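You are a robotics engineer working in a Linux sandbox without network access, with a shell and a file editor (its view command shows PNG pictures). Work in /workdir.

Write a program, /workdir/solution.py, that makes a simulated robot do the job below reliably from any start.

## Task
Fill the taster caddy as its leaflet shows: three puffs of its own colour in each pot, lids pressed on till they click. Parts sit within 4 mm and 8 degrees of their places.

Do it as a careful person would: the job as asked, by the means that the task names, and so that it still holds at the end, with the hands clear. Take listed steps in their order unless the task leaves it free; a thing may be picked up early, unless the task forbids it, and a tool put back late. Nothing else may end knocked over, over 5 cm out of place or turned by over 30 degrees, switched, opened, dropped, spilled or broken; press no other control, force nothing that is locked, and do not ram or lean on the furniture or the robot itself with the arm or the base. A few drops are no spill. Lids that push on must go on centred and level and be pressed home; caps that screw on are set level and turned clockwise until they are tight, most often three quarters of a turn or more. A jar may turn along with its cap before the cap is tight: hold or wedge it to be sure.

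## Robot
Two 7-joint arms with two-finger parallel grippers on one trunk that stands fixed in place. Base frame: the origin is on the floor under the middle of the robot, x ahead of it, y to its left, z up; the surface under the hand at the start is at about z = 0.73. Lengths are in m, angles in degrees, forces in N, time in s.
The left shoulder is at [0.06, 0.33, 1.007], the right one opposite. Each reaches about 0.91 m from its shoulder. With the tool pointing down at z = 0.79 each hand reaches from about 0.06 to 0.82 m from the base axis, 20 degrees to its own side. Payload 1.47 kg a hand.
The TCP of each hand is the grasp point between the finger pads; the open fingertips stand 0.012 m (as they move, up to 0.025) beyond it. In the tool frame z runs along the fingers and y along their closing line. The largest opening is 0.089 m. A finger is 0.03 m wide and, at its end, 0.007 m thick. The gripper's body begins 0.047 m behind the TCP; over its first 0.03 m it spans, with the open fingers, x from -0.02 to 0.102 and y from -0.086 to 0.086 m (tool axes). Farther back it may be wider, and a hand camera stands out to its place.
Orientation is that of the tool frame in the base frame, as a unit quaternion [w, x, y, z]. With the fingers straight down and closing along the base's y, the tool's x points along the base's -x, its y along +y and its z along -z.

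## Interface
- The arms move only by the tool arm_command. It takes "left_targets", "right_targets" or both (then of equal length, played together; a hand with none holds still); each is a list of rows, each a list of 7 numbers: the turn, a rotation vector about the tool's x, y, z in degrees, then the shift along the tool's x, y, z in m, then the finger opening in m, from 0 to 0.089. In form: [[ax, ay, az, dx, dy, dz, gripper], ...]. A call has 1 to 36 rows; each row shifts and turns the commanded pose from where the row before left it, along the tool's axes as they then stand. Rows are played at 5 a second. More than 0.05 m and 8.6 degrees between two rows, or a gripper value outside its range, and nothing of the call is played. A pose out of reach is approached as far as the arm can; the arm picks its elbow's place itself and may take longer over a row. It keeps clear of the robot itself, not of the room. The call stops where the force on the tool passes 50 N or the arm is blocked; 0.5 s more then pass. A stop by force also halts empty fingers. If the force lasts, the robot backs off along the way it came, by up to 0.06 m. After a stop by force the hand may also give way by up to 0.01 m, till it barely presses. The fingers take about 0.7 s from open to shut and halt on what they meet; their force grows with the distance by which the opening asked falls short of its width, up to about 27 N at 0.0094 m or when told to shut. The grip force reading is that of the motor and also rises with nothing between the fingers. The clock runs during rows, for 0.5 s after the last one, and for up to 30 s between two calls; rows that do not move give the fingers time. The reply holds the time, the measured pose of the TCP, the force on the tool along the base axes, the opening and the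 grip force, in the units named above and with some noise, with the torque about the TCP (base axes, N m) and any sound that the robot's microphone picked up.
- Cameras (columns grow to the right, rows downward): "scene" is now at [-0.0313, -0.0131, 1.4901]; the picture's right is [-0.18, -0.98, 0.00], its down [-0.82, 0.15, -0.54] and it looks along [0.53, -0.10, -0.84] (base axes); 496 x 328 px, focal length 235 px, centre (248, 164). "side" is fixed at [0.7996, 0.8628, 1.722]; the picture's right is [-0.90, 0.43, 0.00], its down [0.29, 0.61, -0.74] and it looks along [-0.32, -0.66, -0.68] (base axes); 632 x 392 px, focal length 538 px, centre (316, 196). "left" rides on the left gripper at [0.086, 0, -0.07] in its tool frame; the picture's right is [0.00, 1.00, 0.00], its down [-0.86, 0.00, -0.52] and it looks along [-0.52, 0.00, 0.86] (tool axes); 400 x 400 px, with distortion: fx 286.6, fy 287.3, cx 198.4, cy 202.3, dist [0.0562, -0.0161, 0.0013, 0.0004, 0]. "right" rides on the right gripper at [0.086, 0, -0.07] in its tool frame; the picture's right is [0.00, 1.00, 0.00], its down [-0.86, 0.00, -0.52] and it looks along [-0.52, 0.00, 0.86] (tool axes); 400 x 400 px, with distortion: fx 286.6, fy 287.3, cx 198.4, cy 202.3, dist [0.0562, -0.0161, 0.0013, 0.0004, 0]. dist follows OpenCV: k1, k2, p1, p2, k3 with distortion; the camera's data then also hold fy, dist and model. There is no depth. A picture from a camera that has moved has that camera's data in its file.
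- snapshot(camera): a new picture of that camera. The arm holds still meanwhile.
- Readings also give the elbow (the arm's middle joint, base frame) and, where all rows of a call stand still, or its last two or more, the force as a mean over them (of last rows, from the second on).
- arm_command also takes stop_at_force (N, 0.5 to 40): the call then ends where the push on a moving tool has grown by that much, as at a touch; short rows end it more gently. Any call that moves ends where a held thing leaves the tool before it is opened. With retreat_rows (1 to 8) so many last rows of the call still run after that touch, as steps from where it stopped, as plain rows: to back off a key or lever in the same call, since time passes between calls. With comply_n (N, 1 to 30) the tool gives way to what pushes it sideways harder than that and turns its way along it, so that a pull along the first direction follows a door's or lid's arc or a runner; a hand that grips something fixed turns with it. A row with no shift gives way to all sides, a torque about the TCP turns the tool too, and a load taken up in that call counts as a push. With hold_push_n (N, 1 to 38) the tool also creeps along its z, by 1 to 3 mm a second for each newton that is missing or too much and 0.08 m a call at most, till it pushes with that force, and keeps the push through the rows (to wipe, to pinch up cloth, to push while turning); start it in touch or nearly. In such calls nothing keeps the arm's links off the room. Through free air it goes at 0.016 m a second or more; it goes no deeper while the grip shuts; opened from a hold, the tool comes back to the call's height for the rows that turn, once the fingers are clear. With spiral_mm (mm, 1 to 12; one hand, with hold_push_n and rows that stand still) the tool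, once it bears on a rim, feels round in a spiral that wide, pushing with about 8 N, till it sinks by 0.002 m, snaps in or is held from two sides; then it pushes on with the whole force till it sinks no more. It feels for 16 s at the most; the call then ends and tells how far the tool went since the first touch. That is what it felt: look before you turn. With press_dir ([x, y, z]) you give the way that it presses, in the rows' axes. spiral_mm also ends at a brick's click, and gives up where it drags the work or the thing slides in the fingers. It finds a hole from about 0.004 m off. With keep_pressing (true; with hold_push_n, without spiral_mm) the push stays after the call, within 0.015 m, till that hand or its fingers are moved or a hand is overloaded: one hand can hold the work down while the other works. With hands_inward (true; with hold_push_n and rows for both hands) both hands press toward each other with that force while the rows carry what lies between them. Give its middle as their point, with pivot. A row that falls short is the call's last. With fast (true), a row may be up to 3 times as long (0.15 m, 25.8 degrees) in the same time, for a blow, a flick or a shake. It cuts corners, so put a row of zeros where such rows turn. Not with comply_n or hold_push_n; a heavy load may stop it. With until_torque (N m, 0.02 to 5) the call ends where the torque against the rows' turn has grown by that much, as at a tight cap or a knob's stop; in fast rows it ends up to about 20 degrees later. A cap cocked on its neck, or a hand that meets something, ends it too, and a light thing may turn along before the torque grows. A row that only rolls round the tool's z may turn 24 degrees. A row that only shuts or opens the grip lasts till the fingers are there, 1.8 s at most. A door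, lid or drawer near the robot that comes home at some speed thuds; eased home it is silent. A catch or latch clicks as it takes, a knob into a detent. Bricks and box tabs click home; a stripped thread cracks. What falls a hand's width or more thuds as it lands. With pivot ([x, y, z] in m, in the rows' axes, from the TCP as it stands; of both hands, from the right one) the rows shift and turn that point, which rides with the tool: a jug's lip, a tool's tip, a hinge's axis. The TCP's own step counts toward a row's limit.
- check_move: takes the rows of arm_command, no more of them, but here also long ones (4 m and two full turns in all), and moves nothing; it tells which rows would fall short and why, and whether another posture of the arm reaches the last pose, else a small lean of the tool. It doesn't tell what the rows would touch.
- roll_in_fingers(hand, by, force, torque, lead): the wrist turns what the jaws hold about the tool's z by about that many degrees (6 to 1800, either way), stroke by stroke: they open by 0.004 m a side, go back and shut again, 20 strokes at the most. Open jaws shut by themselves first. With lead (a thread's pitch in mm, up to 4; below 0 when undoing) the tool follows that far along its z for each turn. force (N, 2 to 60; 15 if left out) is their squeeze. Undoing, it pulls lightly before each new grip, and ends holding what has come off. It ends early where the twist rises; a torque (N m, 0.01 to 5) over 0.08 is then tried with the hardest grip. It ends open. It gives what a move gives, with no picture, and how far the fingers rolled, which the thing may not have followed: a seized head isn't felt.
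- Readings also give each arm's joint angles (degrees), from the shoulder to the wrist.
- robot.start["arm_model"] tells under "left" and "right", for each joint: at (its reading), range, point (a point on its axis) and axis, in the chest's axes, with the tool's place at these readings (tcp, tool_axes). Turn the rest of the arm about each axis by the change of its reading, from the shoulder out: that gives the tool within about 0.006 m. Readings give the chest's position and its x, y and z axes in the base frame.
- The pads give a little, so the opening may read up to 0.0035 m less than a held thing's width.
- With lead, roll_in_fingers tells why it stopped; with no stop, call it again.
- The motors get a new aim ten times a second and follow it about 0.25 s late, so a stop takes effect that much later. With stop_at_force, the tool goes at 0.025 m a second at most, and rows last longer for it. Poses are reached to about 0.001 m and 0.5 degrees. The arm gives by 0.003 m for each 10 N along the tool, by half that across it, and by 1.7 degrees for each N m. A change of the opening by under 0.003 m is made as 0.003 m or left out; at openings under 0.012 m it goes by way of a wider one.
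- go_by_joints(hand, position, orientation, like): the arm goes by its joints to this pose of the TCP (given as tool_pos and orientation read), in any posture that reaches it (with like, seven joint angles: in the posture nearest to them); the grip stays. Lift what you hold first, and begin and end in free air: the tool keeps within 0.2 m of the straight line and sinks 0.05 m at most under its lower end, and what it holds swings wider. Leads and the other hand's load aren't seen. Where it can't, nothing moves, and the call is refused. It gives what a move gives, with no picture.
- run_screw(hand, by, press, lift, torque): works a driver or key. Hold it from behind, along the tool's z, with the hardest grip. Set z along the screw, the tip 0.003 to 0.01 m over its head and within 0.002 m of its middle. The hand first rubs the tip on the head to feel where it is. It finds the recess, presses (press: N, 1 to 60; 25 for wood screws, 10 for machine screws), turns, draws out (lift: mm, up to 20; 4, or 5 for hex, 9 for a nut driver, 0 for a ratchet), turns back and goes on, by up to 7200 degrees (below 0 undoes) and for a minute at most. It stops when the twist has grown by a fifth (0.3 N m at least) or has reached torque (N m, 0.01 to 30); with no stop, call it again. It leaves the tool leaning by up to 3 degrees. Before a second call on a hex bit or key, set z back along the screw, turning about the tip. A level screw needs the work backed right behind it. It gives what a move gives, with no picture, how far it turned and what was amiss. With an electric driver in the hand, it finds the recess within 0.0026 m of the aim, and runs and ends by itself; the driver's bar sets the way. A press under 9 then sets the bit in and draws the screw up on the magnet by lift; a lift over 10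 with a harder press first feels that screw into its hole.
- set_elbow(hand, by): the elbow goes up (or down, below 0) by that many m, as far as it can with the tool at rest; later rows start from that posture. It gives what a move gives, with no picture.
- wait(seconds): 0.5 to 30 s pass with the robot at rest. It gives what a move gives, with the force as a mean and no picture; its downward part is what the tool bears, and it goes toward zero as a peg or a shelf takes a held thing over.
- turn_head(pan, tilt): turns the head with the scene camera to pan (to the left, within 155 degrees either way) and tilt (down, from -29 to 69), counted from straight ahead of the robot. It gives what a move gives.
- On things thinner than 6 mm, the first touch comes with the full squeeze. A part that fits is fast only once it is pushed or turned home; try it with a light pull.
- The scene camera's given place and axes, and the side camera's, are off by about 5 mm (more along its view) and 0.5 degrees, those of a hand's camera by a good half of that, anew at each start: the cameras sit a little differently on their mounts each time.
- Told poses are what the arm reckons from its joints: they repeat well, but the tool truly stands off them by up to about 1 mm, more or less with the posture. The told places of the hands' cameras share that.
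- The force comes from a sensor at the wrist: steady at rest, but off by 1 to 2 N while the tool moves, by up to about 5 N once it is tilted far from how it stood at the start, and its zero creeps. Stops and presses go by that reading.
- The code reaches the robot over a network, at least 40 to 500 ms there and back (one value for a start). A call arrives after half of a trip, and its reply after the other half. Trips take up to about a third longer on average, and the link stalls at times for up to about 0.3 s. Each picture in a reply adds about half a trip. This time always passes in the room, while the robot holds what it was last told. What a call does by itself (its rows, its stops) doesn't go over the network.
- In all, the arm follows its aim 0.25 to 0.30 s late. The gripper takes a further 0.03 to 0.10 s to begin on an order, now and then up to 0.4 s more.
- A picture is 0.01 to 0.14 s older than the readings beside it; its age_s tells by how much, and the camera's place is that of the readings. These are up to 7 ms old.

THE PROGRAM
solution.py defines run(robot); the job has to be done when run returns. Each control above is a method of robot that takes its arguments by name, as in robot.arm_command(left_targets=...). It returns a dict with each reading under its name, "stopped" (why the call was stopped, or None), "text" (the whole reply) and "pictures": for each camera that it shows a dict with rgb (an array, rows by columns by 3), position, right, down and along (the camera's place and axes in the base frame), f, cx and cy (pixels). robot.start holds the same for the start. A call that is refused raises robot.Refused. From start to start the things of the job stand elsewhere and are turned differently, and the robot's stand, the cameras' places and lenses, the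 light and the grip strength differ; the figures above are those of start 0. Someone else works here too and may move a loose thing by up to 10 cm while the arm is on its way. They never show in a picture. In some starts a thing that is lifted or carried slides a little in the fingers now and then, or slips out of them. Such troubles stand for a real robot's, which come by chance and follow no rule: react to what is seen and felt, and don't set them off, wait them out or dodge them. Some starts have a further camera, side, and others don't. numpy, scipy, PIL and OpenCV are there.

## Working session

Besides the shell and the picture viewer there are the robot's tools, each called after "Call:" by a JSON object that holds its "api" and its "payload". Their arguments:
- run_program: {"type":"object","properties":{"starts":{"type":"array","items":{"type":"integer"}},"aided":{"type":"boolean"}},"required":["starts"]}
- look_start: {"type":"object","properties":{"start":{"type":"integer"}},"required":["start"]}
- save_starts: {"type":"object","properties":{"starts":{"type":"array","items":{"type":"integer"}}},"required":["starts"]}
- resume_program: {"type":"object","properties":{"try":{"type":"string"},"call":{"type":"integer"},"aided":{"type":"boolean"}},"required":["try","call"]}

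Start 0 reads:
clock: 0.0
left_tool_pos: [0.416, 0.2025, 1.0683]
left_orientation: [0.0, 0.0, 1.0, 0.001]
left_wrist_force: [0.0, 0.0, 0.0]
left_torque: [0.0, 0.0, 0.0]
left_gripper_width: 0.0887
left_finger_force: 0.0
left_joint angles: [37.9, -20.4, -15.0, 119.9, -5.3, 79.9, -155.3]
left_elbow: [0.0259, 0.374, 1.2991]
right_tool_pos: [0.4852, -0.2555, 1.0004]
right_orientation: [0.0, 0.0, 1.0, 0.0]
right_wrist_force: [0.0, 0.0, 0.0]
right_torque: [0.0, 0.0, 0.0]
right_gripper_width: 0.0887
right_finger_force: 0.0
right_joint angles: [74.7, -17.3, -58.5, 120.1, -15.7, 69.9, -157.1]
right_elbow: [0.0869, -0.401, 1.2949]
chest position: [0.0002, -0.0001, 1.0071]
chest axes: [[1.0, -0.0002, 0.0], [0.0002, 1.0, 0.0], [0.0, 0.0, 1.0]]
head pan, tilt: [-10.5, 57.0]
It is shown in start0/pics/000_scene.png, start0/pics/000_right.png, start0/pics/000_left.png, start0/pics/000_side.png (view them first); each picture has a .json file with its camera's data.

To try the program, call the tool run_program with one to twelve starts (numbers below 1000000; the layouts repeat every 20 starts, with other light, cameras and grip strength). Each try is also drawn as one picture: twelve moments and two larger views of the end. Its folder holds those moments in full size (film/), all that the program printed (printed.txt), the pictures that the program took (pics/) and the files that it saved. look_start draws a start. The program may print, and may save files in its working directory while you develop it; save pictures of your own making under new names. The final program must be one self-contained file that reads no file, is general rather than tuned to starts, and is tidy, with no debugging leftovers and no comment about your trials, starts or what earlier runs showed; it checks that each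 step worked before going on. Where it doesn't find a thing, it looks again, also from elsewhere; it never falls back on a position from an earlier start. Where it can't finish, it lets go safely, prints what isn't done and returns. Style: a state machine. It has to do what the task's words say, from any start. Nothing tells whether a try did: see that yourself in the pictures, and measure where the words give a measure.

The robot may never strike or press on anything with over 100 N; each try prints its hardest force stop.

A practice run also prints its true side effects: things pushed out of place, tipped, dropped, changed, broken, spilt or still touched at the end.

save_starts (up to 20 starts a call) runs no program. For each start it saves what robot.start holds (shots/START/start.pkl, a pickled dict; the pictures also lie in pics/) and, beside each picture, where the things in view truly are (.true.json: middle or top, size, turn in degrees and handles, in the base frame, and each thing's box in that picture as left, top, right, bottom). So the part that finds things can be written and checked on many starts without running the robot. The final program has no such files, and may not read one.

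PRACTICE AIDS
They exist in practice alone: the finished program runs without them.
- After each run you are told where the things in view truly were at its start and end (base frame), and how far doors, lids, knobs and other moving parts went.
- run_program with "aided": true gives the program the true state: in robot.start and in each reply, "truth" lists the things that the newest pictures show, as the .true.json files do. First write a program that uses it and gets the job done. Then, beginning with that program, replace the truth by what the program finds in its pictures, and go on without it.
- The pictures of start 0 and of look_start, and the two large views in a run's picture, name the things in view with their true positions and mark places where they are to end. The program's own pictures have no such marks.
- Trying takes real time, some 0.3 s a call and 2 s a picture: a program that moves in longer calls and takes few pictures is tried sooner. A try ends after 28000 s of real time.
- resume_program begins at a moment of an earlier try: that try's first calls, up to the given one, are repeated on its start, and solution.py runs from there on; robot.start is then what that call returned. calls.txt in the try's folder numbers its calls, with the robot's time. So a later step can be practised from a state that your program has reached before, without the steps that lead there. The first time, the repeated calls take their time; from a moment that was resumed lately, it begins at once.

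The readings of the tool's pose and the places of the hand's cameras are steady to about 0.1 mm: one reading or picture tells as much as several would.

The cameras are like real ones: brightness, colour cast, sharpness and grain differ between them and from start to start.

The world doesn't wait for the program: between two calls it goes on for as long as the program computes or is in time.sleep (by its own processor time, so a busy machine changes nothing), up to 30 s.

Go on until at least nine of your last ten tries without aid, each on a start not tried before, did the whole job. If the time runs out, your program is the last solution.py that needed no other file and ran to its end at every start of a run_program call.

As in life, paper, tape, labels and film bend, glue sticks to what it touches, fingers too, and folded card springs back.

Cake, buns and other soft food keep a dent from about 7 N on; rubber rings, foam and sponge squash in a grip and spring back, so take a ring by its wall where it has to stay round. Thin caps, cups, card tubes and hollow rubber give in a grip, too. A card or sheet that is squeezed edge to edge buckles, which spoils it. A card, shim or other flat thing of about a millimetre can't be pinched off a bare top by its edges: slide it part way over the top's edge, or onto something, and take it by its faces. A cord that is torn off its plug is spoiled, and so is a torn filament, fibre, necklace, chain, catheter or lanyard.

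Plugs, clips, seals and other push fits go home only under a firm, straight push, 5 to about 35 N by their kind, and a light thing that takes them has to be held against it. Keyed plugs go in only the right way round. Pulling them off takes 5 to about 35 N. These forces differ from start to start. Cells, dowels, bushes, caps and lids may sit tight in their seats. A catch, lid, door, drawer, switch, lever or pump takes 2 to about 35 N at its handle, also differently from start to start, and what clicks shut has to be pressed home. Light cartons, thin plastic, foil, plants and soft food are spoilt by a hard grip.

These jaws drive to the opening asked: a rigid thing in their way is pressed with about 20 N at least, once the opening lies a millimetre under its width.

```bash
cd /workdir; ls -laR . | head -50; cat start0/pics/*.json; nproc; python3 -c "import cv2, scipy, numpy; print(cv2.__version__, scipy.__version__, numpy.__version__)"
```

```text
.:
total 16
drwxr-xr-x  4 agent agent 4096 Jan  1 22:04 .
drwxr-xr-x 22 root  root  4096 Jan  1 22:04 ..
drwxr-xr-x  2 agent agent 4096 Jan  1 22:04 pics
drwxr-xr-x  3 agent agent 4096 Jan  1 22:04 start0

./pics:
total 8
drwxr-xr-x 2 agent agent 4096 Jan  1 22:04 .
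drwxr-xr-x 4 agent agent 4096 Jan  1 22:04 ..

./start0:
total 12
drwxr-xr-x 3 agent agent 4096 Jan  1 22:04 .
drwxr-xr-x 4 agent agent 4096 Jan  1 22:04 ..
drwxr-xr-x 2 agent agent 4096 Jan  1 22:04 pics

./start0/pics:
total 1136
drwxr-xr-x 2 agent agent   4096 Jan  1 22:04 .
drwxr-xr-x 3 agent agent   4096 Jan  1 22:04 ..
-rw-r--r-- 1 agent agent    273 Jan  1  1970 000_left.json
-rw-r--r-- 1 agent agent 200682 Jan  1  1970 000_left.png
-rw-r--r-- 1 agent agent    272 Jan  1  1970 000_right.json
-rw-r--r-- 1 agent agent 248848 Jan  1  1970 000_right.png
-rw-r--r-- 1 agent agent    200 Jan  1  1970 000_scene.json
-rw-r--r-- 1 agent agent 242094 Jan  1  1970 000_scene.png
-rw-r--r-- 1 agent agent    196 Jan  1  1970 000_side.json
-rw-r--r-- 1 agent agent 440839 Jan  1  1970 000_side.png
{"position": [0.3298, 0.2027, 1.1362], "right": [-0.0001, 1.0, 0.0006], "down": [0.8562, -0.0003, 0.5166], "along": [0.5166, 0.0005, -0.8562], "f": 286.6, "cx": 198.4, "cy": 202.3, "fy": 287.3, "dist": [0.0562, -0.0161, 0.0013, 0.0004, 0], "model": "radial", "age_s": 0.04}{"position": [0.3984, -0.2561, 1.0707], "right": [-0.0008, 1.0, -0.0], "down": [0.8559, 0.0007, 0.5171], "along": [0.5171, 0.0004, -0.8559], "f": 286.6, "cx": 198.4, "cy": 202.3, "fy": 287.3, "dist": [0.0562, -0.0161, 0.0013, 0.0004, 0], "model": "radial", "age_s": 0.047}{"position": [-0.0313, -0.0131, 1.4901], "right": [-0.1833, -0.9831, 0.0], "down": [-0.8248, 0.1538, -0.5441], "along": [0.5349, -0.0997, -0.839], "f": 235.2, "cx": 248.0, "cy": 164.0, "age_s": 0.046}{"position": [0.7996, 0.8628, 1.722], "right": [-0.901, 0.4338, 0.0], "down": [0.2934, 0.6095, -0.7365], "along": [-0.3195, -0.6636, -0.6764], "f": 538.5, "cx": 316.0, "cy": 196.0, "age_s": 0.047}2
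4.12.0 1.16.1 2.3.5
```

View /workdir/start0/pics/000_scene.png

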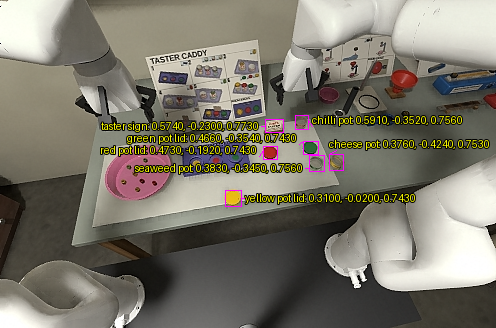

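View /workdir/start0/pics/000_right.png

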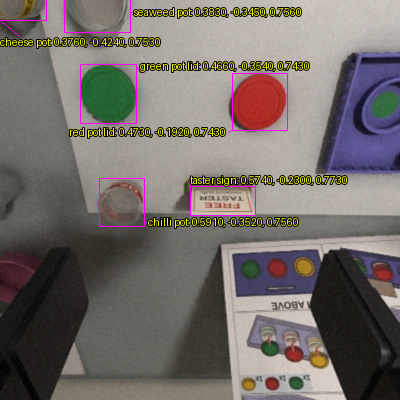

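View /workdir/start0/pics/000_left.png

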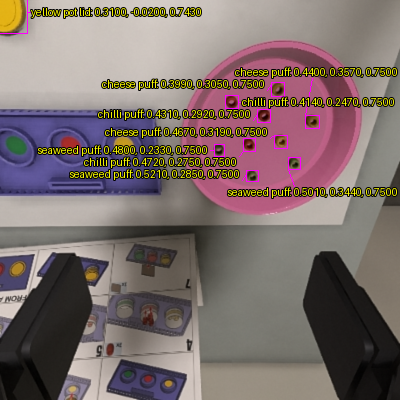

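View /workdir/start0/pics/000_side.png

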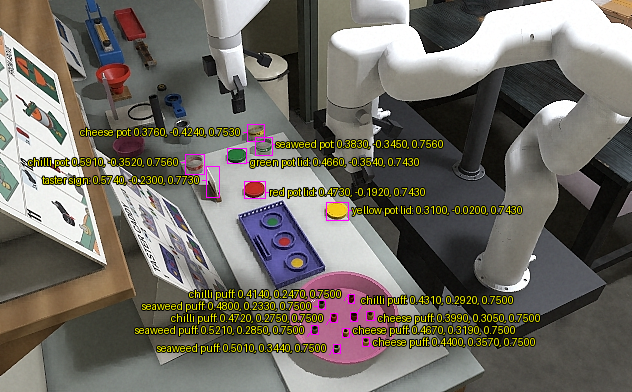

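Call:
{"api": "save_starts", "payload": {"starts": [0,1,2,3,4,5,6,7,8,9,10,11,12,13,14,15,16,17,18,19]}}

```text
shots/0: start.pkl, pics/000_scene.true.json, pics/000_right.true.json, pics/000_left.true.json, pics/000_side.true.json
shots/1: start.pkl, pics/000_scene.true.json, pics/000_right.true.json, pics/000_left.true.json, pics/000_side.true.json
shots/2: start.pkl, pics/000_scene.true.json, pics/000_right.true.json, pics/000_left.true.json, pics/000_side.true.json
shots/3: start.pkl, pics/000_scene.true.json, pics/000_right.true.json, pics/000_left.true.json, pics/000_side.true.json
shots/4: start.pkl, pics/000_scene.true.json, pics/000_right.true.json, pics/000_left.true.json, pics/000_side.true.json
shots/5: start.pkl, pics/000_scene.true.json, pics/000_right.true.json, pics/000_left.true.json, pics/000_side.true.json
shots/6: start.pkl, pics/000_scene.true.json, pics/000_right.true.json, pics/000_left.true.json, pics/000_side.true.json
shots/7: start.pkl, pics/000_scene.true.json, pics/000_right.true.json, pics/000_left.true.json, pics/000_side.true.json
shots/8: start.pkl, pics/000_scene.true.json, pics/000_right.true.json, pics/000_left.true.json, pics/000_side.true.json
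shots/9: start.pkl, pics/000_scene.true.json, pics/000_right.true.json, pics/000_left.true.json, pics/000_side.true.json
shots/10: start.pkl, pics/000_scene.true.json, pics/000_right.true.json, pics/000_left.true.json, pics/000_side.true.json
shots/11: start.pkl, pics/000_scene.true.json, pics/000_right.true.json, pics/000_left.true.json, pics/000_side.true.json
shots/12: start.pkl, pics/000_scene.true.json, pics/000_right.true.json, pics/000_left.true.json, pics/000_side.true.json
shots/13: start.pkl, pics/000_scene.true.json, pics/000_right.true.json, pics/000_left.true.json, pics/000_side.true.json
shots/14: start.pkl, pics/000_scene.true.json, pics/000_right.true.json, pics/000_left.true.json, pics/000_side.true.json
shots/15: start.pkl, pics/000_scene.true.json, pics/000_right.true.json, pics/000_left.true.json, pics/000_side.true.json
shots/16: start.pkl, pics/000_scene.true.json, pics/000_right.true.json, pics/000_left.true.json, pics/000_side.true.json
shots/17: start.pkl, pics/000_scene.true.json, pics/000_right.true.json, pics/000_left.true.json, pics/000_side.true.json
shots/18: start.pkl, pics/000_scene.true.json, pics/000_right.true.json, pics/000_left.true.json, pics/000_side.true.json
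shots/19: start.pkl, pics/000_scene.true.json, pics/000_right.true.json, pics/000_left.true.json, pics/000_side.true.json
```

```bash
cd /workdir; ls shots/0 shots/0/pics; python3 -c "
import pickle, json
s=pickle.load(open('shots/0/start.pkl','rb'))
for k,v in s.items():
    if k=='pictures':
        for c,p in v.items(): print(c,{a:(b if a!='rgb' else b.shape) for a,b in p.items()})
    else: print(k,v)
for c in ['scene','left','right','side']:
    print(c, open(f'shots/0/pics/000_{c}.true.json').read())
"
```

```text
shots/0:
pics
start.pkl

shots/0/pics:
000_left.json
000_left.png
000_left.true.json
000_right.json
000_right.png
000_right.true.json
000_scene.json
000_scene.png
000_scene.true.json
000_side.json
000_side.png
000_side.true.json
stopped None
text clock: 0.0
left_tool_pos: [0.416, 0.2025, 1.0683]
left_orientation: [0.0, 0.0, 1.0, 0.001]
left_wrist_force: [0.0, 0.0, 0.0]
left_torque: [0.0, 0.0, 0.0]
left_gripper_width: 0.0887
left_finger_force: 0.0
left_joint angles: [37.9, -20.4, -15.0, 119.9, -5.3, 79.9, -155.3]
left_elbow: [0.0259, 0.374, 1.2991]
right_tool_pos: [0.4852, -0.2555, 1.0004]
right_orientation: [0.0, 0.0, 1.0, 0.0]
right_wrist_force: [0.0, 0.0, 0.0]
right_torque: [0.0, 0.0, 0.0]
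right_gripper_width: 0.0887
right_finger_force: 0.0
right_joint angles: [74.7, -17.3, -58.5, 120.1, -15.7, 69.9, -157.1]
right_elbow: [0.0869, -0.401, 1.2949]
chest position: [0.0002, -0.0001, 1.0071]
chest axes: [[1.0, -0.0002, 0.0], [0.0002, 1.0, 0.0], [0.0, 0.0, 1.0]]
head pan, tilt: [-10.5, 57.0]
clock 0.0
left_tool_pos [0.416, 0.2025, 1.0683]
left_orientation [0.0, 0.0, 1.0, 0.001]
left_wrist_force [0.0, 0.0, 0.0]
left_torque [0.0, 0.0, 0.0]
left_gripper_width 0.0887
left_finger_force 0.0
left_joint angles [37.9, -20.4, -15.0, 119.9, -5.3, 79.9, -155.3]
left_elbow [0.0259, 0.374, 1.2991]
right_tool_pos [0.4852, -0.2555, 1.0004]
right_orientation [0.0, 0.0, 1.0, 0.0]
right_wrist_force [0.0, 0.0, 0.0]
right_torque [0.0, 0.0, 0.0]
right_gripper_width 0.0887
right_finger_force 0.0
right_joint angles [74.7, -17.3, -58.5, 120.1, -15.7, 69.9, -157.1]
right_elbow [0.0869, -0.401, 1.2949]
chest position [0.0002, -0.0001, 1.0071]
chest axes [[1.0, -0.0002, 0.0], [0.0002, 1.0, 0.0], [0.0, 0.0, 1.0]]
head pan, tilt [-10.5, 57.0]
scene {'position': array([-0.0313, -0.0131,  1.4901]), 'right': array([-0.1833, -0.9831,  0.    ]), 'down': array([-0.8248,  0.1538, -0.5441]), 'along': array([ 0.5349, -0.0997, -0.839 ]), 'f': 235.2, 'cx': 248.0, 'cy': 164.0, 'age_s': 0.046, 'rgb': (328, 496, 3)}
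right {'position': array([ 0.3984, -0.2561,  1.0707]), 'right': array([-8.e-04,  1.e+00, -0.e+00]), 'down': array([8.559e-01, 7.000e-04, 5.171e-01]), 'along': array([ 5.171e-01,  4.000e-04, -8.559e-01]), 'f': 286.6, 'cx': 198.4, 'cy': 202.3, 'fy': 287.3, 'dist': array([ 0.0562, -0.0161,  0.0013,  0.0004,  0.    ]), 'model': 'radial', 'age_s': 0.047, 'rgb': (400, 400, 3)}
left {'position': array([0.3298, 0.2027, 1.1362]), 'right': array([-1.e-04,  1.e+00,  6.e-04]), 'down': array([ 8.562e-01, -3.000e-04,  5.166e-01]), 'along': array([ 5.166e-01,  5.000e-04, -8.562e-01]), 'f': 286.6, 'cx': 198.4, 'cy': 202.3, 'fy': 287.3, 'dist': array([ 0.0562, -0.0161,  0.0013,  0.0004,  0.    ]), 'model': 'radial', 'age_s': 0.04, 'rgb': (400, 400, 3)}
side {'position': array([0.7996, 0.8628, 1.722 ]), 'right': array([-0.901 ,  0.4338,  0.    ]), 'down': array([ 0.2934,  0.6095, -0.7365]), 'along': array([-0.3195, -0.6636, -0.6764]), 'f': 538.5, 'cx': 316.0, 'cy': 196.0, 'age_s': 0.047, 'rgb': (392, 632, 3)}
arm_model {'left': {'at': [37.91, -20.35, -15.03, 119.86, -5.29, 79.95, -155.32], 'range': [[-175.0, 175.0], [-116.0, 118.0], [-175.0, 175.0], [-3.0, 181.0], [-175.0, 175.0], [-95.0, 178.0], [-175.0, 175.0]], 'point': [[0.06, 0.33, 0.0], [0.06, 0.33, 0.0], [-0.0204, 0.3926, 0.2747], [0.0255, 0.3741, 0.2923], [0.3471, 0.234, 0.3082], [0.3471, 0.234, 0.3082], [0.4161, 0.2023, 0.2111]], 'axis': [[0.0, 0.0, -1.0], [0.6144, 0.789, 0.0], [0.2744, -0.2137, -0.9376], [0.4016, 0.9114, -0.0902], [-0.8944, 0.4115, 0.1755], [0.418, 0.9084, 0.0006], [0.0006, -0.0009, 1.0]], 'slides': [False, False, False, False, False, False, False], 'tcp': [0.416, 0.2024, 0.0613], 'tool_axes': [[-1.0, 0.0005, 0.0006], [0.0005, 1.0, 0.0009], [-0.0006, 0.0009, -1.0]]}, 'right': {'at': [74.7, -17.32, -58.53, 120.06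, -15.67, 69.89, -157.13], 'range': [[-175.0, 175.0], [-116.0, 118.0], [-175.0, 175.0], [-3.0, 181.0], [-175.0, 175.0], [-95.0, 178.0], [-175.0, 175.0]], 'point': [[0.06, -0.33, 0.0], [0.06, -0.33, 0.0], [0.037, -0.4142, 0.2797], [0.0871, -0.4007, 0.2879], [0.4152, -0.285, 0.2402], [0.4152, -0.285, 0.2402], [0.4852, -0.2555, 0.1433]], 'axis': [[0.0, 0.0, 1.0], [-0.9645, 0.2639, 0.0], [-0.0786, -0.2872, 0.9546], [-0.2886, 0.9231, 0.254], [0.8652, 0.3651, -0.3436], [-0.3887, 0.9214, 0.0003], [0.0001, 0.0004, -1.0]], 'slides': [False, False, False, False, False, False, False], 'tcp': [0.4852, -0.2554, -0.0065], 'tool_axes': [[-1.0, 0.0, -0.0001], [0.0, 1.0, 0.0004], [0.0001, 0.0004, -1.0]]}}
scene {"time_s": 0.0, "things": [{"name": "cheese pot", "centre": [0.376, -0.424, 0.753], "size": [0.051, 0.051, 0.036], "yaw": 148.0, "tilt": 15, "foot_top_z": [0.727, 0.779], "box": [329, 154, 343, 170]}, {"name": "cheese puff", "centre": [0.44, 0.357, 0.75], "size": [0.016, 0.016, 0.016], "yaw": 48.0, "tilt": 0, "foot_top_z": [0.742, 0.758]}, {"name": "cheese puff", "centre": [0.399, 0.305, 0.75], "size": [0.016, 0.016, 0.016], "yaw": -173.0, "tilt": 0, "foot_top_z": [0.742, 0.758]}, {"name": "cheese puff", "centre": [0.467, 0.319, 0.75], "size": [0.016, 0.016, 0.016], "yaw": 59.0, "tilt": 0, "foot_top_z": [0.742, 0.758]}, {"name": "chilli pot", "centre": [0.591, -0.352, 0.756], "size": [0.051, 0.051, 0.036], "yaw": 142.0, "tilt": 0, "foot_top_z": [0.738, 0.774], "box": [295, 115, 308, 129]}, {"name": "chilli puff", "centre": [0.431, 0.292, 0.75], "size": [0.016, 0.016, 0.016], "yaw": 155.0, "tilt": 0, "foot_top_z": [0.742, 0.758]}, {"name": "chilli puff", "centre": [0.414, 0.247, 0.75], "size": [0.016, 0.016, 0.016], "yaw": 119.0, "tilt": 0, "foot_top_z": [0.742, 0.758]}, {"name": "chilli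 puff", "centre": [0.472, 0.275, 0.75], "size": [0.016, 0.016, 0.016], "yaw": -62.0, "tilt": 0, "foot_top_z": [0.742, 0.758]}, {"name": "seaweed pot", "centre": [0.383, -0.345, 0.756], "size": [0.051, 0.051, 0.036], "yaw": -90.0, "tilt": 0, "foot_top_z": [0.738, 0.774], "box": [309, 155, 324, 171]}, {"name": "seaweed puff", "centre": [0.501, 0.344, 0.75], "size": [0.016, 0.016, 0.016], "yaw": 173.0, "tilt": 0, "foot_top_z": [0.742, 0.758]}, {"name": "seaweed puff", "centre": [0.521, 0.285, 0.75], "size": [0.016, 0.016, 0.016], "yaw": 153.0, "tilt": 0, "foot_top_z": [0.742, 0.758]}, {"name": "seaweed puff", "centre": [0.48, 0.233, 0.75], "size": [0.016, 0.016, 0.016], "yaw": -161.0, "tilt": 0, "foot_top_z": [0.742, 0.758]}, {"name": "taster sign", "centre": [0.574, -0.23, 0.773], "size": [0.07, 0.003, 0.07], "yaw": -90.0, "tilt": 2, "foot_top_z": [0.738, 0.808], "box": [265, 119, 283, 132]}, {"name": "yellow pot lid", "centre": [0.31, -0.02, 0.743], "size": [0.057, 0.057, 0.01], "yaw": -166.0, "tilt": 0, "foot_top_z": [0.738, 0.748], "box": [225, 190, 241, 206]}, {"name": "red pot lid", "centre": [0.473, -0.192, 0.743], "size": [0.057, 0.057, 0.01], "yaw": 165.0, "tilt": 0, "foot_top_z": [0.738, 0.748], "box": [263, 146, 277, 159]}, {"name": "green pot lid", "centre": [0.466, -0.354, 0.743], "size": [0.057, 0.057, 0.01], "yaw": -45.0, "tilt": 0, "foot_top_z": [0.738, 0.748], "box": [303, 141, 318, 154]}]}
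left {"time_s": 0.0, "things": [{"name": "cheese pot", "centre": [0.376, -0.424, 0.753], "size": [0.051, 0.051, 0.036], "yaw": 148.0, "tilt": 15, "foot_top_z": [0.727, 0.779]}, {"name": "cheese puff", "centre": [0.44, 0.357, 0.75], "size": [0.016, 0.016, 0.016], "yaw": 48.0, "tilt": 0, "foot_top_z": [0.742, 0.758], "box": [305, 115, 319, 128]}, {"name": "cheese puff", "centre": [0.399, 0.305, 0.75], "size": [0.016, 0.016, 0.016], "yaw": -173.0, "tilt": 0, "foot_top_z": [0.742, 0.758], "box": [271, 82, 284, 96]}, {"name": "cheese puff", "centre": [0.467, 0.319, 0.75], "size": [0.016, 0.016, 0.016], "yaw": 59.0, "tilt": 0, "foot_top_z": [0.742, 0.758], "box": [274, 135, 287, 148]}, {"name": "chilli pot", "centre": [0.591, -0.352, 0.756], "size": [0.051, 0.051, 0.036], "yaw": 142.0, "tilt": 0, "foot_top_z": [0.738, 0.774]}, {"name": "chilli puff", "centre": [0.431, 0.292, 0.75], "size": [0.016, 0.016, 0.016], "yaw": 155.0, "tilt": 0, "foot_top_z": [0.742, 0.758], "box": [257, 109, 270, 122]}, {"name": "chilli puff", "centre": [0.414, 0.247, 0.75], "size": [0.016, 0.016, 0.016], "yaw": 119.0, "tilt": 0, "foot_top_z": [0.742, 0.758], "box": [225, 95, 238, 108]}, {"name": "chilli puff", "centre": [0.472, 0.275, 0.75], "size": [0.016, 0.016, 0.016], "yaw": -62.0, "tilt": 0, "foot_top_z": [0.742, 0.758], "box": [243, 138, 255, 151]}, {"name": "seaweed pot", "centre": [0.383, -0.345, 0.756], "size": [0.051, 0.051, 0.036], "yaw": -90.0, "tilt": 0, "foot_top_z": [0.738, 0.774]}, {"name": "seaweed puff", "centre": [0.501, 0.344, 0.75], "size": [0.016, 0.016, 0.016], "yaw": 173.0, "tilt": 0, "foot_top_z": [0.742, 0.758], "box": [288, 157, 300, 169]}, {"name": "seaweed puff", "centre": [0.521, 0.285, 0.75], "size": [0.016, 0.016, 0.016], "yaw": 153.0, "tilt": 0, "foot_top_z": [0.742,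 0.758], "box": [246, 170, 258, 181]}, {"name": "seaweed puff", "centre": [0.48, 0.233, 0.75], "size": [0.016, 0.016, 0.016], "yaw": -161.0, "tilt": 0, "foot_top_z": [0.742, 0.758], "box": [214, 144, 224, 156]}, {"name": "taster sign", "centre": [0.574, -0.23, 0.773], "size": [0.07, 0.003, 0.07], "yaw": -90.0, "tilt": 2, "foot_top_z": [0.738, 0.808]}, {"name": "yellow pot lid", "centre": [0.31, -0.02, 0.743], "size": [0.057, 0.057, 0.01], "yaw": -166.0, "tilt": 0, "foot_top_z": [0.738, 0.748], "box": [-7, -3, 27, 33]}, {"name": "red pot lid", "centre": [0.473, -0.192, 0.743], "size": [0.057, 0.057, 0.01], "yaw": 165.0, "tilt": 0, "foot_top_z": [0.738, 0.748]}, {"name": "green pot lid", "centre": [0.466, -0.354, 0.743], "size": [0.057, 0.057, 0.01], "yaw": -45.0, "tilt": 0, "foot_top_z": [0.738, 0.748]}]}
right {"time_s": 0.0, "things": [{"name": "cheese pot", "centre": [0.376, -0.424, 0.753], "size": [0.051, 0.051, 0.036], "yaw": 148.0, "tilt": 15, "foot_top_z": [0.727, 0.779], "box": [-7, -3, 46, 20]}, {"name": "cheese puff", "centre": [0.44, 0.357, 0.75], "size": [0.016, 0.016, 0.016], "yaw": 48.0, "tilt": 0, "foot_top_z": [0.742, 0.758]}, {"name": "cheese puff", "centre": [0.399, 0.305, 0.75], "size": [0.016, 0.016, 0.016], "yaw": -173.0, "tilt": 0, "foot_top_z": [0.742, 0.758]}, {"name": "cheese puff", "centre": [0.467, 0.319, 0.75], "size": [0.016, 0.016, 0.016], "yaw": 59.0, "tilt": 0, "foot_top_z": [0.742, 0.758]}, {"name": "chilli pot", "centre": [0.591, -0.352, 0.756], "size": [0.051, 0.051, 0.036], "yaw": 142.0, "tilt": 0, "foot_top_z": [0.738, 0.774], "box": [99, 178, 144, 226]}, {"name": "chilli puff", "centre": [0.431, 0.292, 0.75], "size": [0.016, 0.016, 0.016], "yaw": 155.0, "tilt": 0, "foot_top_z": [0.742, 0.758]}, {"name": "chilli puff", "centre": [0.414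, 0.247, 0.75], "size": [0.016, 0.016, 0.016], "yaw": 119.0, "tilt": 0, "foot_top_z": [0.742, 0.758]}, {"name": "chilli puff", "centre": [0.472, 0.275, 0.75], "size": [0.016, 0.016, 0.016], "yaw": -62.0, "tilt": 0, "foot_top_z": [0.742, 0.758]}, {"name": "seaweed pot", "centre": [0.383, -0.345, 0.756], "size": [0.051, 0.051, 0.036], "yaw": -90.0, "tilt": 0, "foot_top_z": [0.738, 0.774], "box": [64, -2, 130, 32]}, {"name": "seaweed puff", "centre": [0.501, 0.344, 0.75], "size": [0.016, 0.016, 0.016], "yaw": 173.0, "tilt": 0, "foot_top_z": [0.742, 0.758]}, {"name": "seaweed puff", "centre": [0.521, 0.285, 0.75], "size": [0.016, 0.016, 0.016], "yaw": 153.0, "tilt": 0, "foot_top_z": [0.742, 0.758]}, {"name": "seaweed puff", "centre": [0.48, 0.233, 0.75], "size": [0.016, 0.016, 0.016], "yaw": -161.0, "tilt": 0, "foot_top_z": [0.742, 0.758]}, {"name": "taster sign", "centre": [0.574, -0.23, 0.773], "size": [0.07, 0.003, 0.07], "yaw": -90.0, "tilt": 2, "foot_top_z": [0.738, 0.808], "box": [190, 186, 255, 215]}, {"name": "yellow pot lid", "centre": [0.31, -0.02, 0.743], "size": [0.057, 0.057, 0.01], "yaw": -166.0, "tilt": 0, "foot_top_z": [0.738, 0.748]}, {"name": "red pot lid", "centre": [0.473, -0.192, 0.743], "size": [0.057, 0.057, 0.01], "yaw": 165.0, "tilt": 0, "foot_top_z": [0.738, 0.748], "box": [232, 73, 287, 130]}, {"name": "green pot lid", "centre": [0.466, -0.354, 0.743], "size": [0.057, 0.057, 0.01], "yaw": -45.0, "tilt": 0, "foot_top_z": [0.738, 0.748], "box": [80, 64, 136, 123]}]}
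side {"time_s": 0.0, "things": [{"name": "cheese pot", "centre": [0.376, -0.424, 0.753], "size": [0.051, 0.051, 0.036], "yaw": 148.0, "tilt": 15, "foot_top_z": [0.727, 0.779], "box": [247, 124, 264, 141]}, {"name": "cheese puff", "centre": [0.44, 0.357, 0.75], "size": [0.016, 0.016, 0.016], "yaw": 48.0, "tilt": 0, "foot_top_z": [0.742, 0.758], "box": [362, 337, 369, 346]}, {"name": "cheese puff", "centre": [0.399, 0.305, 0.75], "size": [0.016, 0.016, 0.016], "yaw": -173.0, "tilt": 0, "foot_top_z": [0.742, 0.758], "box": [366, 311, 374, 320]}, {"name": "cheese puff", "centre": [0.467, 0.319, 0.75], "size": [0.016, 0.016, 0.016], "yaw": 59.0, "tilt": 0, "foot_top_z": [0.742, 0.758], "box": [342, 328, 349, 337]}, {"name": "chilli pot", "centre": [0.591, -0.352, 0.756], "size": [0.051, 0.051, 0.036], "yaw": 142.0, "tilt": 0, "foot_top_z": [0.738, 0.774], "box": [185, 154, 204, 174]}, {"name": "chilli puff", "centre": [0.431, 0.292, 0.75], "size": [0.016, 0.016, 0.016], "yaw": 155.0, "tilt": 0, "foot_top_z": [0.742, 0.758], "box": [350, 312, 357, 321]}, {"name": "chilli puff", "centre": [0.414, 0.247, 0.75], "size": [0.016, 0.016, 0.016], "yaw": 119.0, "tilt": 0, "foot_top_z": [0.742, 0.758], "box": [348, 294, 354, 303]}, {"name": "chilli puff", "centre": [0.472, 0.275, 0.75], "size": [0.016, 0.016, 0.016], "yaw": -62.0, "tilt": 0, "foot_top_z": [0.742, 0.758], "box": [330, 313, 337, 322]}, {"name": "seaweed pot", "centre": [0.383, -0.345, 0.756], "size": [0.051, 0.051, 0.036], "yaw": -90.0, "tilt": 0, "foot_top_z": [0.738, 0.774], "box": [255, 137, 272, 155]}, {"name": "seaweed puff", "centre": [0.501, 0.344, 0.75], "size": [0.016, 0.016, 0.016], "yaw": 173.0, "tilt": 0, "foot_top_z": [0.742, 0.758], "box": [333, 344, 340, 353]}, {"name": "seaweed puff", "centre": [0.521, 0.285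, 0.75], "size": [0.016, 0.016, 0.016], "yaw": 153.0, "tilt": 0, "foot_top_z": [0.742, 0.758], "box": [311, 325, 318, 334]}, {"name": "seaweed puff", "centre": [0.48, 0.233, 0.75], "size": [0.016, 0.016, 0.016], "yaw": -161.0, "tilt": 0, "foot_top_z": [0.742, 0.758], "box": [318, 300, 325, 309]}, {"name": "taster sign", "centre": [0.574, -0.23, 0.773], "size": [0.07, 0.003, 0.07], "yaw": -90.0, "tilt": 2, "foot_top_z": [0.738, 0.808], "box": [206, 166, 219, 197]}, {"name": "yellow pot lid", "centre": [0.31, -0.02, 0.743], "size": [0.057, 0.057, 0.01], "yaw": -166.0, "tilt": 0, "foot_top_z": [0.738, 0.748], "box": [326, 202, 348, 220]}, {"name": "red pot lid", "centre": [0.473, -0.192, 0.743], "size": [0.057, 0.057, 0.01], "yaw": 165.0, "tilt": 0, "foot_top_z": [0.738, 0.748], "box": [244, 181, 265, 198]}, {"name": "green pot lid", "centre": [0.466, -0.354, 0.743], "size": [0.057, 0.057, 0.01], "yaw": -45.0, "tilt": 0, "foot_top_z": [0.738, 0.748], "box": [227, 148, 246, 163]}]}
```

```bash
cd /workdir; python3 -c "
import pickle, json, cv2, numpy as np
for g in range(4):
  ims=[]
  for i in range(g*5,g*5+5):
    s=pickle.load(open(f'shots/{i}/start.pkl','rb'))
    im=s['pictures']['scene']['rgb'][:,:,::-1].copy()
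    print(i, list(s['pictures']), s['left_tool_pos'], s['right_tool_pos'], s.get('head pan, tilt'), s['pictures']['scene']['position'], s['pictures']['scene']['f'], im.shape)
ims=[]
for i in range(20):
    s=pickle.load(open(f'shots/{i}/start.pkl','rb'))
    im=s['pictures']['scene']['rgb'][:,:,::-1].copy()
    cv2.putText(im,str(i),(5,20),0,0.7,(0,255,255),2)
    ims.append(im)
for g in range(2):
  cv2.imwrite(f'pics/scenes{g}.png',np.vstack([np.hstack([ims[(g*10+r*3+c)%20] for c in range(3)]) for r in range(4)]))
"
```

```text
0 ['scene', 'right', 'left', 'side'] [0.416, 0.2025, 1.0683] [0.4852, -0.2555, 1.0004] [-10.5, 57.0] [-0.0313 -0.0131  1.4901] 235.2 (328, 496, 3)
1 ['scene', 'right', 'left', 'side'] [0.4459, 0.1244, 0.9788] [0.4769, -0.2313, 0.991] [-8.8, 50.2] [-0.0238 -0.0121  1.4991] 233.3 (328, 496, 3)
2 ['scene', 'right', 'left', 'side'] [0.4271, 0.1768, 1.0057] [0.4301, -0.1708, 1.0418] [3.3, 55.5] [-0.0285  0.0042  1.492 ] 192.0 (328, 496, 3)
3 ['scene', 'right', 'left', 'side'] [0.4782, 0.4265, 1.0231] [0.384, -0.0764, 1.069] [11.8, 60.3] [-0.0354  0.014   1.4861] 250.8 (328, 496, 3)
4 ['scene', 'right', 'left', 'side'] [0.4502, 0.3476, 0.9843] [0.4528, -0.0959, 1.0289] [6.1, 55.6] [-0.0289  0.0078  1.4919] 219.9 (328, 496, 3)
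5 ['scene', 'right', 'left', 'side'] [0.4072, 0.3004, 1.0388] [0.388, -0.0533, 1.0771] [7.1, 57.8] [-0.0315  0.0088  1.4891] 231.0 (328, 496, 3)
6 ['scene', 'right', 'left', 'side'] [0.3946, 0.35, 1.0741] [0.4587, -0.0622, 1.0167] [0.1, 60.3] [-3.3900e-02  2.0000e-04  1.4862e+00] 200.4 (328, 496, 3)
7 ['scene', 'right', 'left', 'side'] [0.3813, 0.2613, 1.0716] [0.4599, -0.0439, 1.0217] [7.0, 62.0] [-0.0365  0.0081  1.4841] 257.2 (328, 496, 3)
8 ['scene', 'right', 'left', 'side'] [0.4763, 0.2376, 0.9951] [0.3854, -0.07, 1.0624] [-9.7, 56.3] [-0.0303 -0.0122  1.4911] 189.4 (328, 496, 3)
9 ['scene', 'right', 'left', 'side'] [0.3746, 0.1141, 1.0762] [0.4006, -0.2299, 1.0802] [-16.0, 56.2] [-0.0321 -0.02    1.4911] 205.0 (328, 496, 3)
10 ['scene', 'right', 'left', 'side'] [0.3904, 0.2476, 1.0562] [0.4812, -0.0939, 1.0387] [-0.4, 55.5] [-2.8500e-02 -5.0000e-04  1.4921e+00] 187.8 (328, 496, 3)
11 ['scene', 'right', 'left', 'side'] [0.4245, 0.1849, 1.028] [0.4393, -0.1465, 1.0269] [-1.2, 53.4] [-0.0262 -0.0015  1.4947] 228.7 (328, 496, 3)
12 ['scene', 'right', 'left', 'side'] [0.4591, 0.1903, 0.9942] [0.5815, -0.2152, 0.9776] [-1.1, 55.6] [-2.8500e-02 -1.4000e-03  1.4919e+00] 233.6 (328, 496, 3)
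13 ['scene', 'right', 'left', 'side'] [0.467, 0.2565, 1.0359] [0.4368, -0.1526, 1.0375] [-8.7, 62.0] [-0.0367 -0.01    1.4842] 255.6 (328, 496, 3)
14 ['scene', 'right', 'left', 'side'] [0.4386, 0.1474, 1.0333] [0.4397, -0.1436, 1.031] [0.6, 53.1] [-2.5800e-02  8.0000e-04  1.4951e+00] 205.1 (328, 496, 3)
15 ['scene', 'right', 'left', 'side'] [0.4298, 0.1712, 1.0308] [0.4783, -0.2946, 0.9836] [-9.9, 54.6] [-0.0285 -0.0128  1.4932] 224.8 (328, 496, 3)
16 ['scene', 'right', 'left', 'side'] [0.4604, 0.3168, 0.981] [0.4554, -0.081, 1.0424] [5.9, 53.3] [-0.0253  0.0079  1.4933] 223.2 (328, 496, 3)
17 ['scene', 'right', 'left', 'side'] [0.4303, 0.1698, 1.0343] [0.4248, -0.1845, 1.0163] [-3.8, 56.1] [-0.0292 -0.0049  1.4913] 196.1 (328, 496, 3)
18 ['scene', 'right', 'left', 'side'] [0.4276, 0.256, 1.0286] [0.4533, -0.0923, 0.9821] [-0.9, 57.2] [-3.0300e-02 -1.2000e-03  1.4899e+00] 254.3 (328, 496, 3)
19 ['scene', 'right', 'left', 'side'] [0.4396, 0.1446, 1.0603] [0.4247, -0.1833, 1.0349] [-13.7, 51.8] [-0.0267 -0.0183  1.497 ] 226.4 (328, 496, 3)
```

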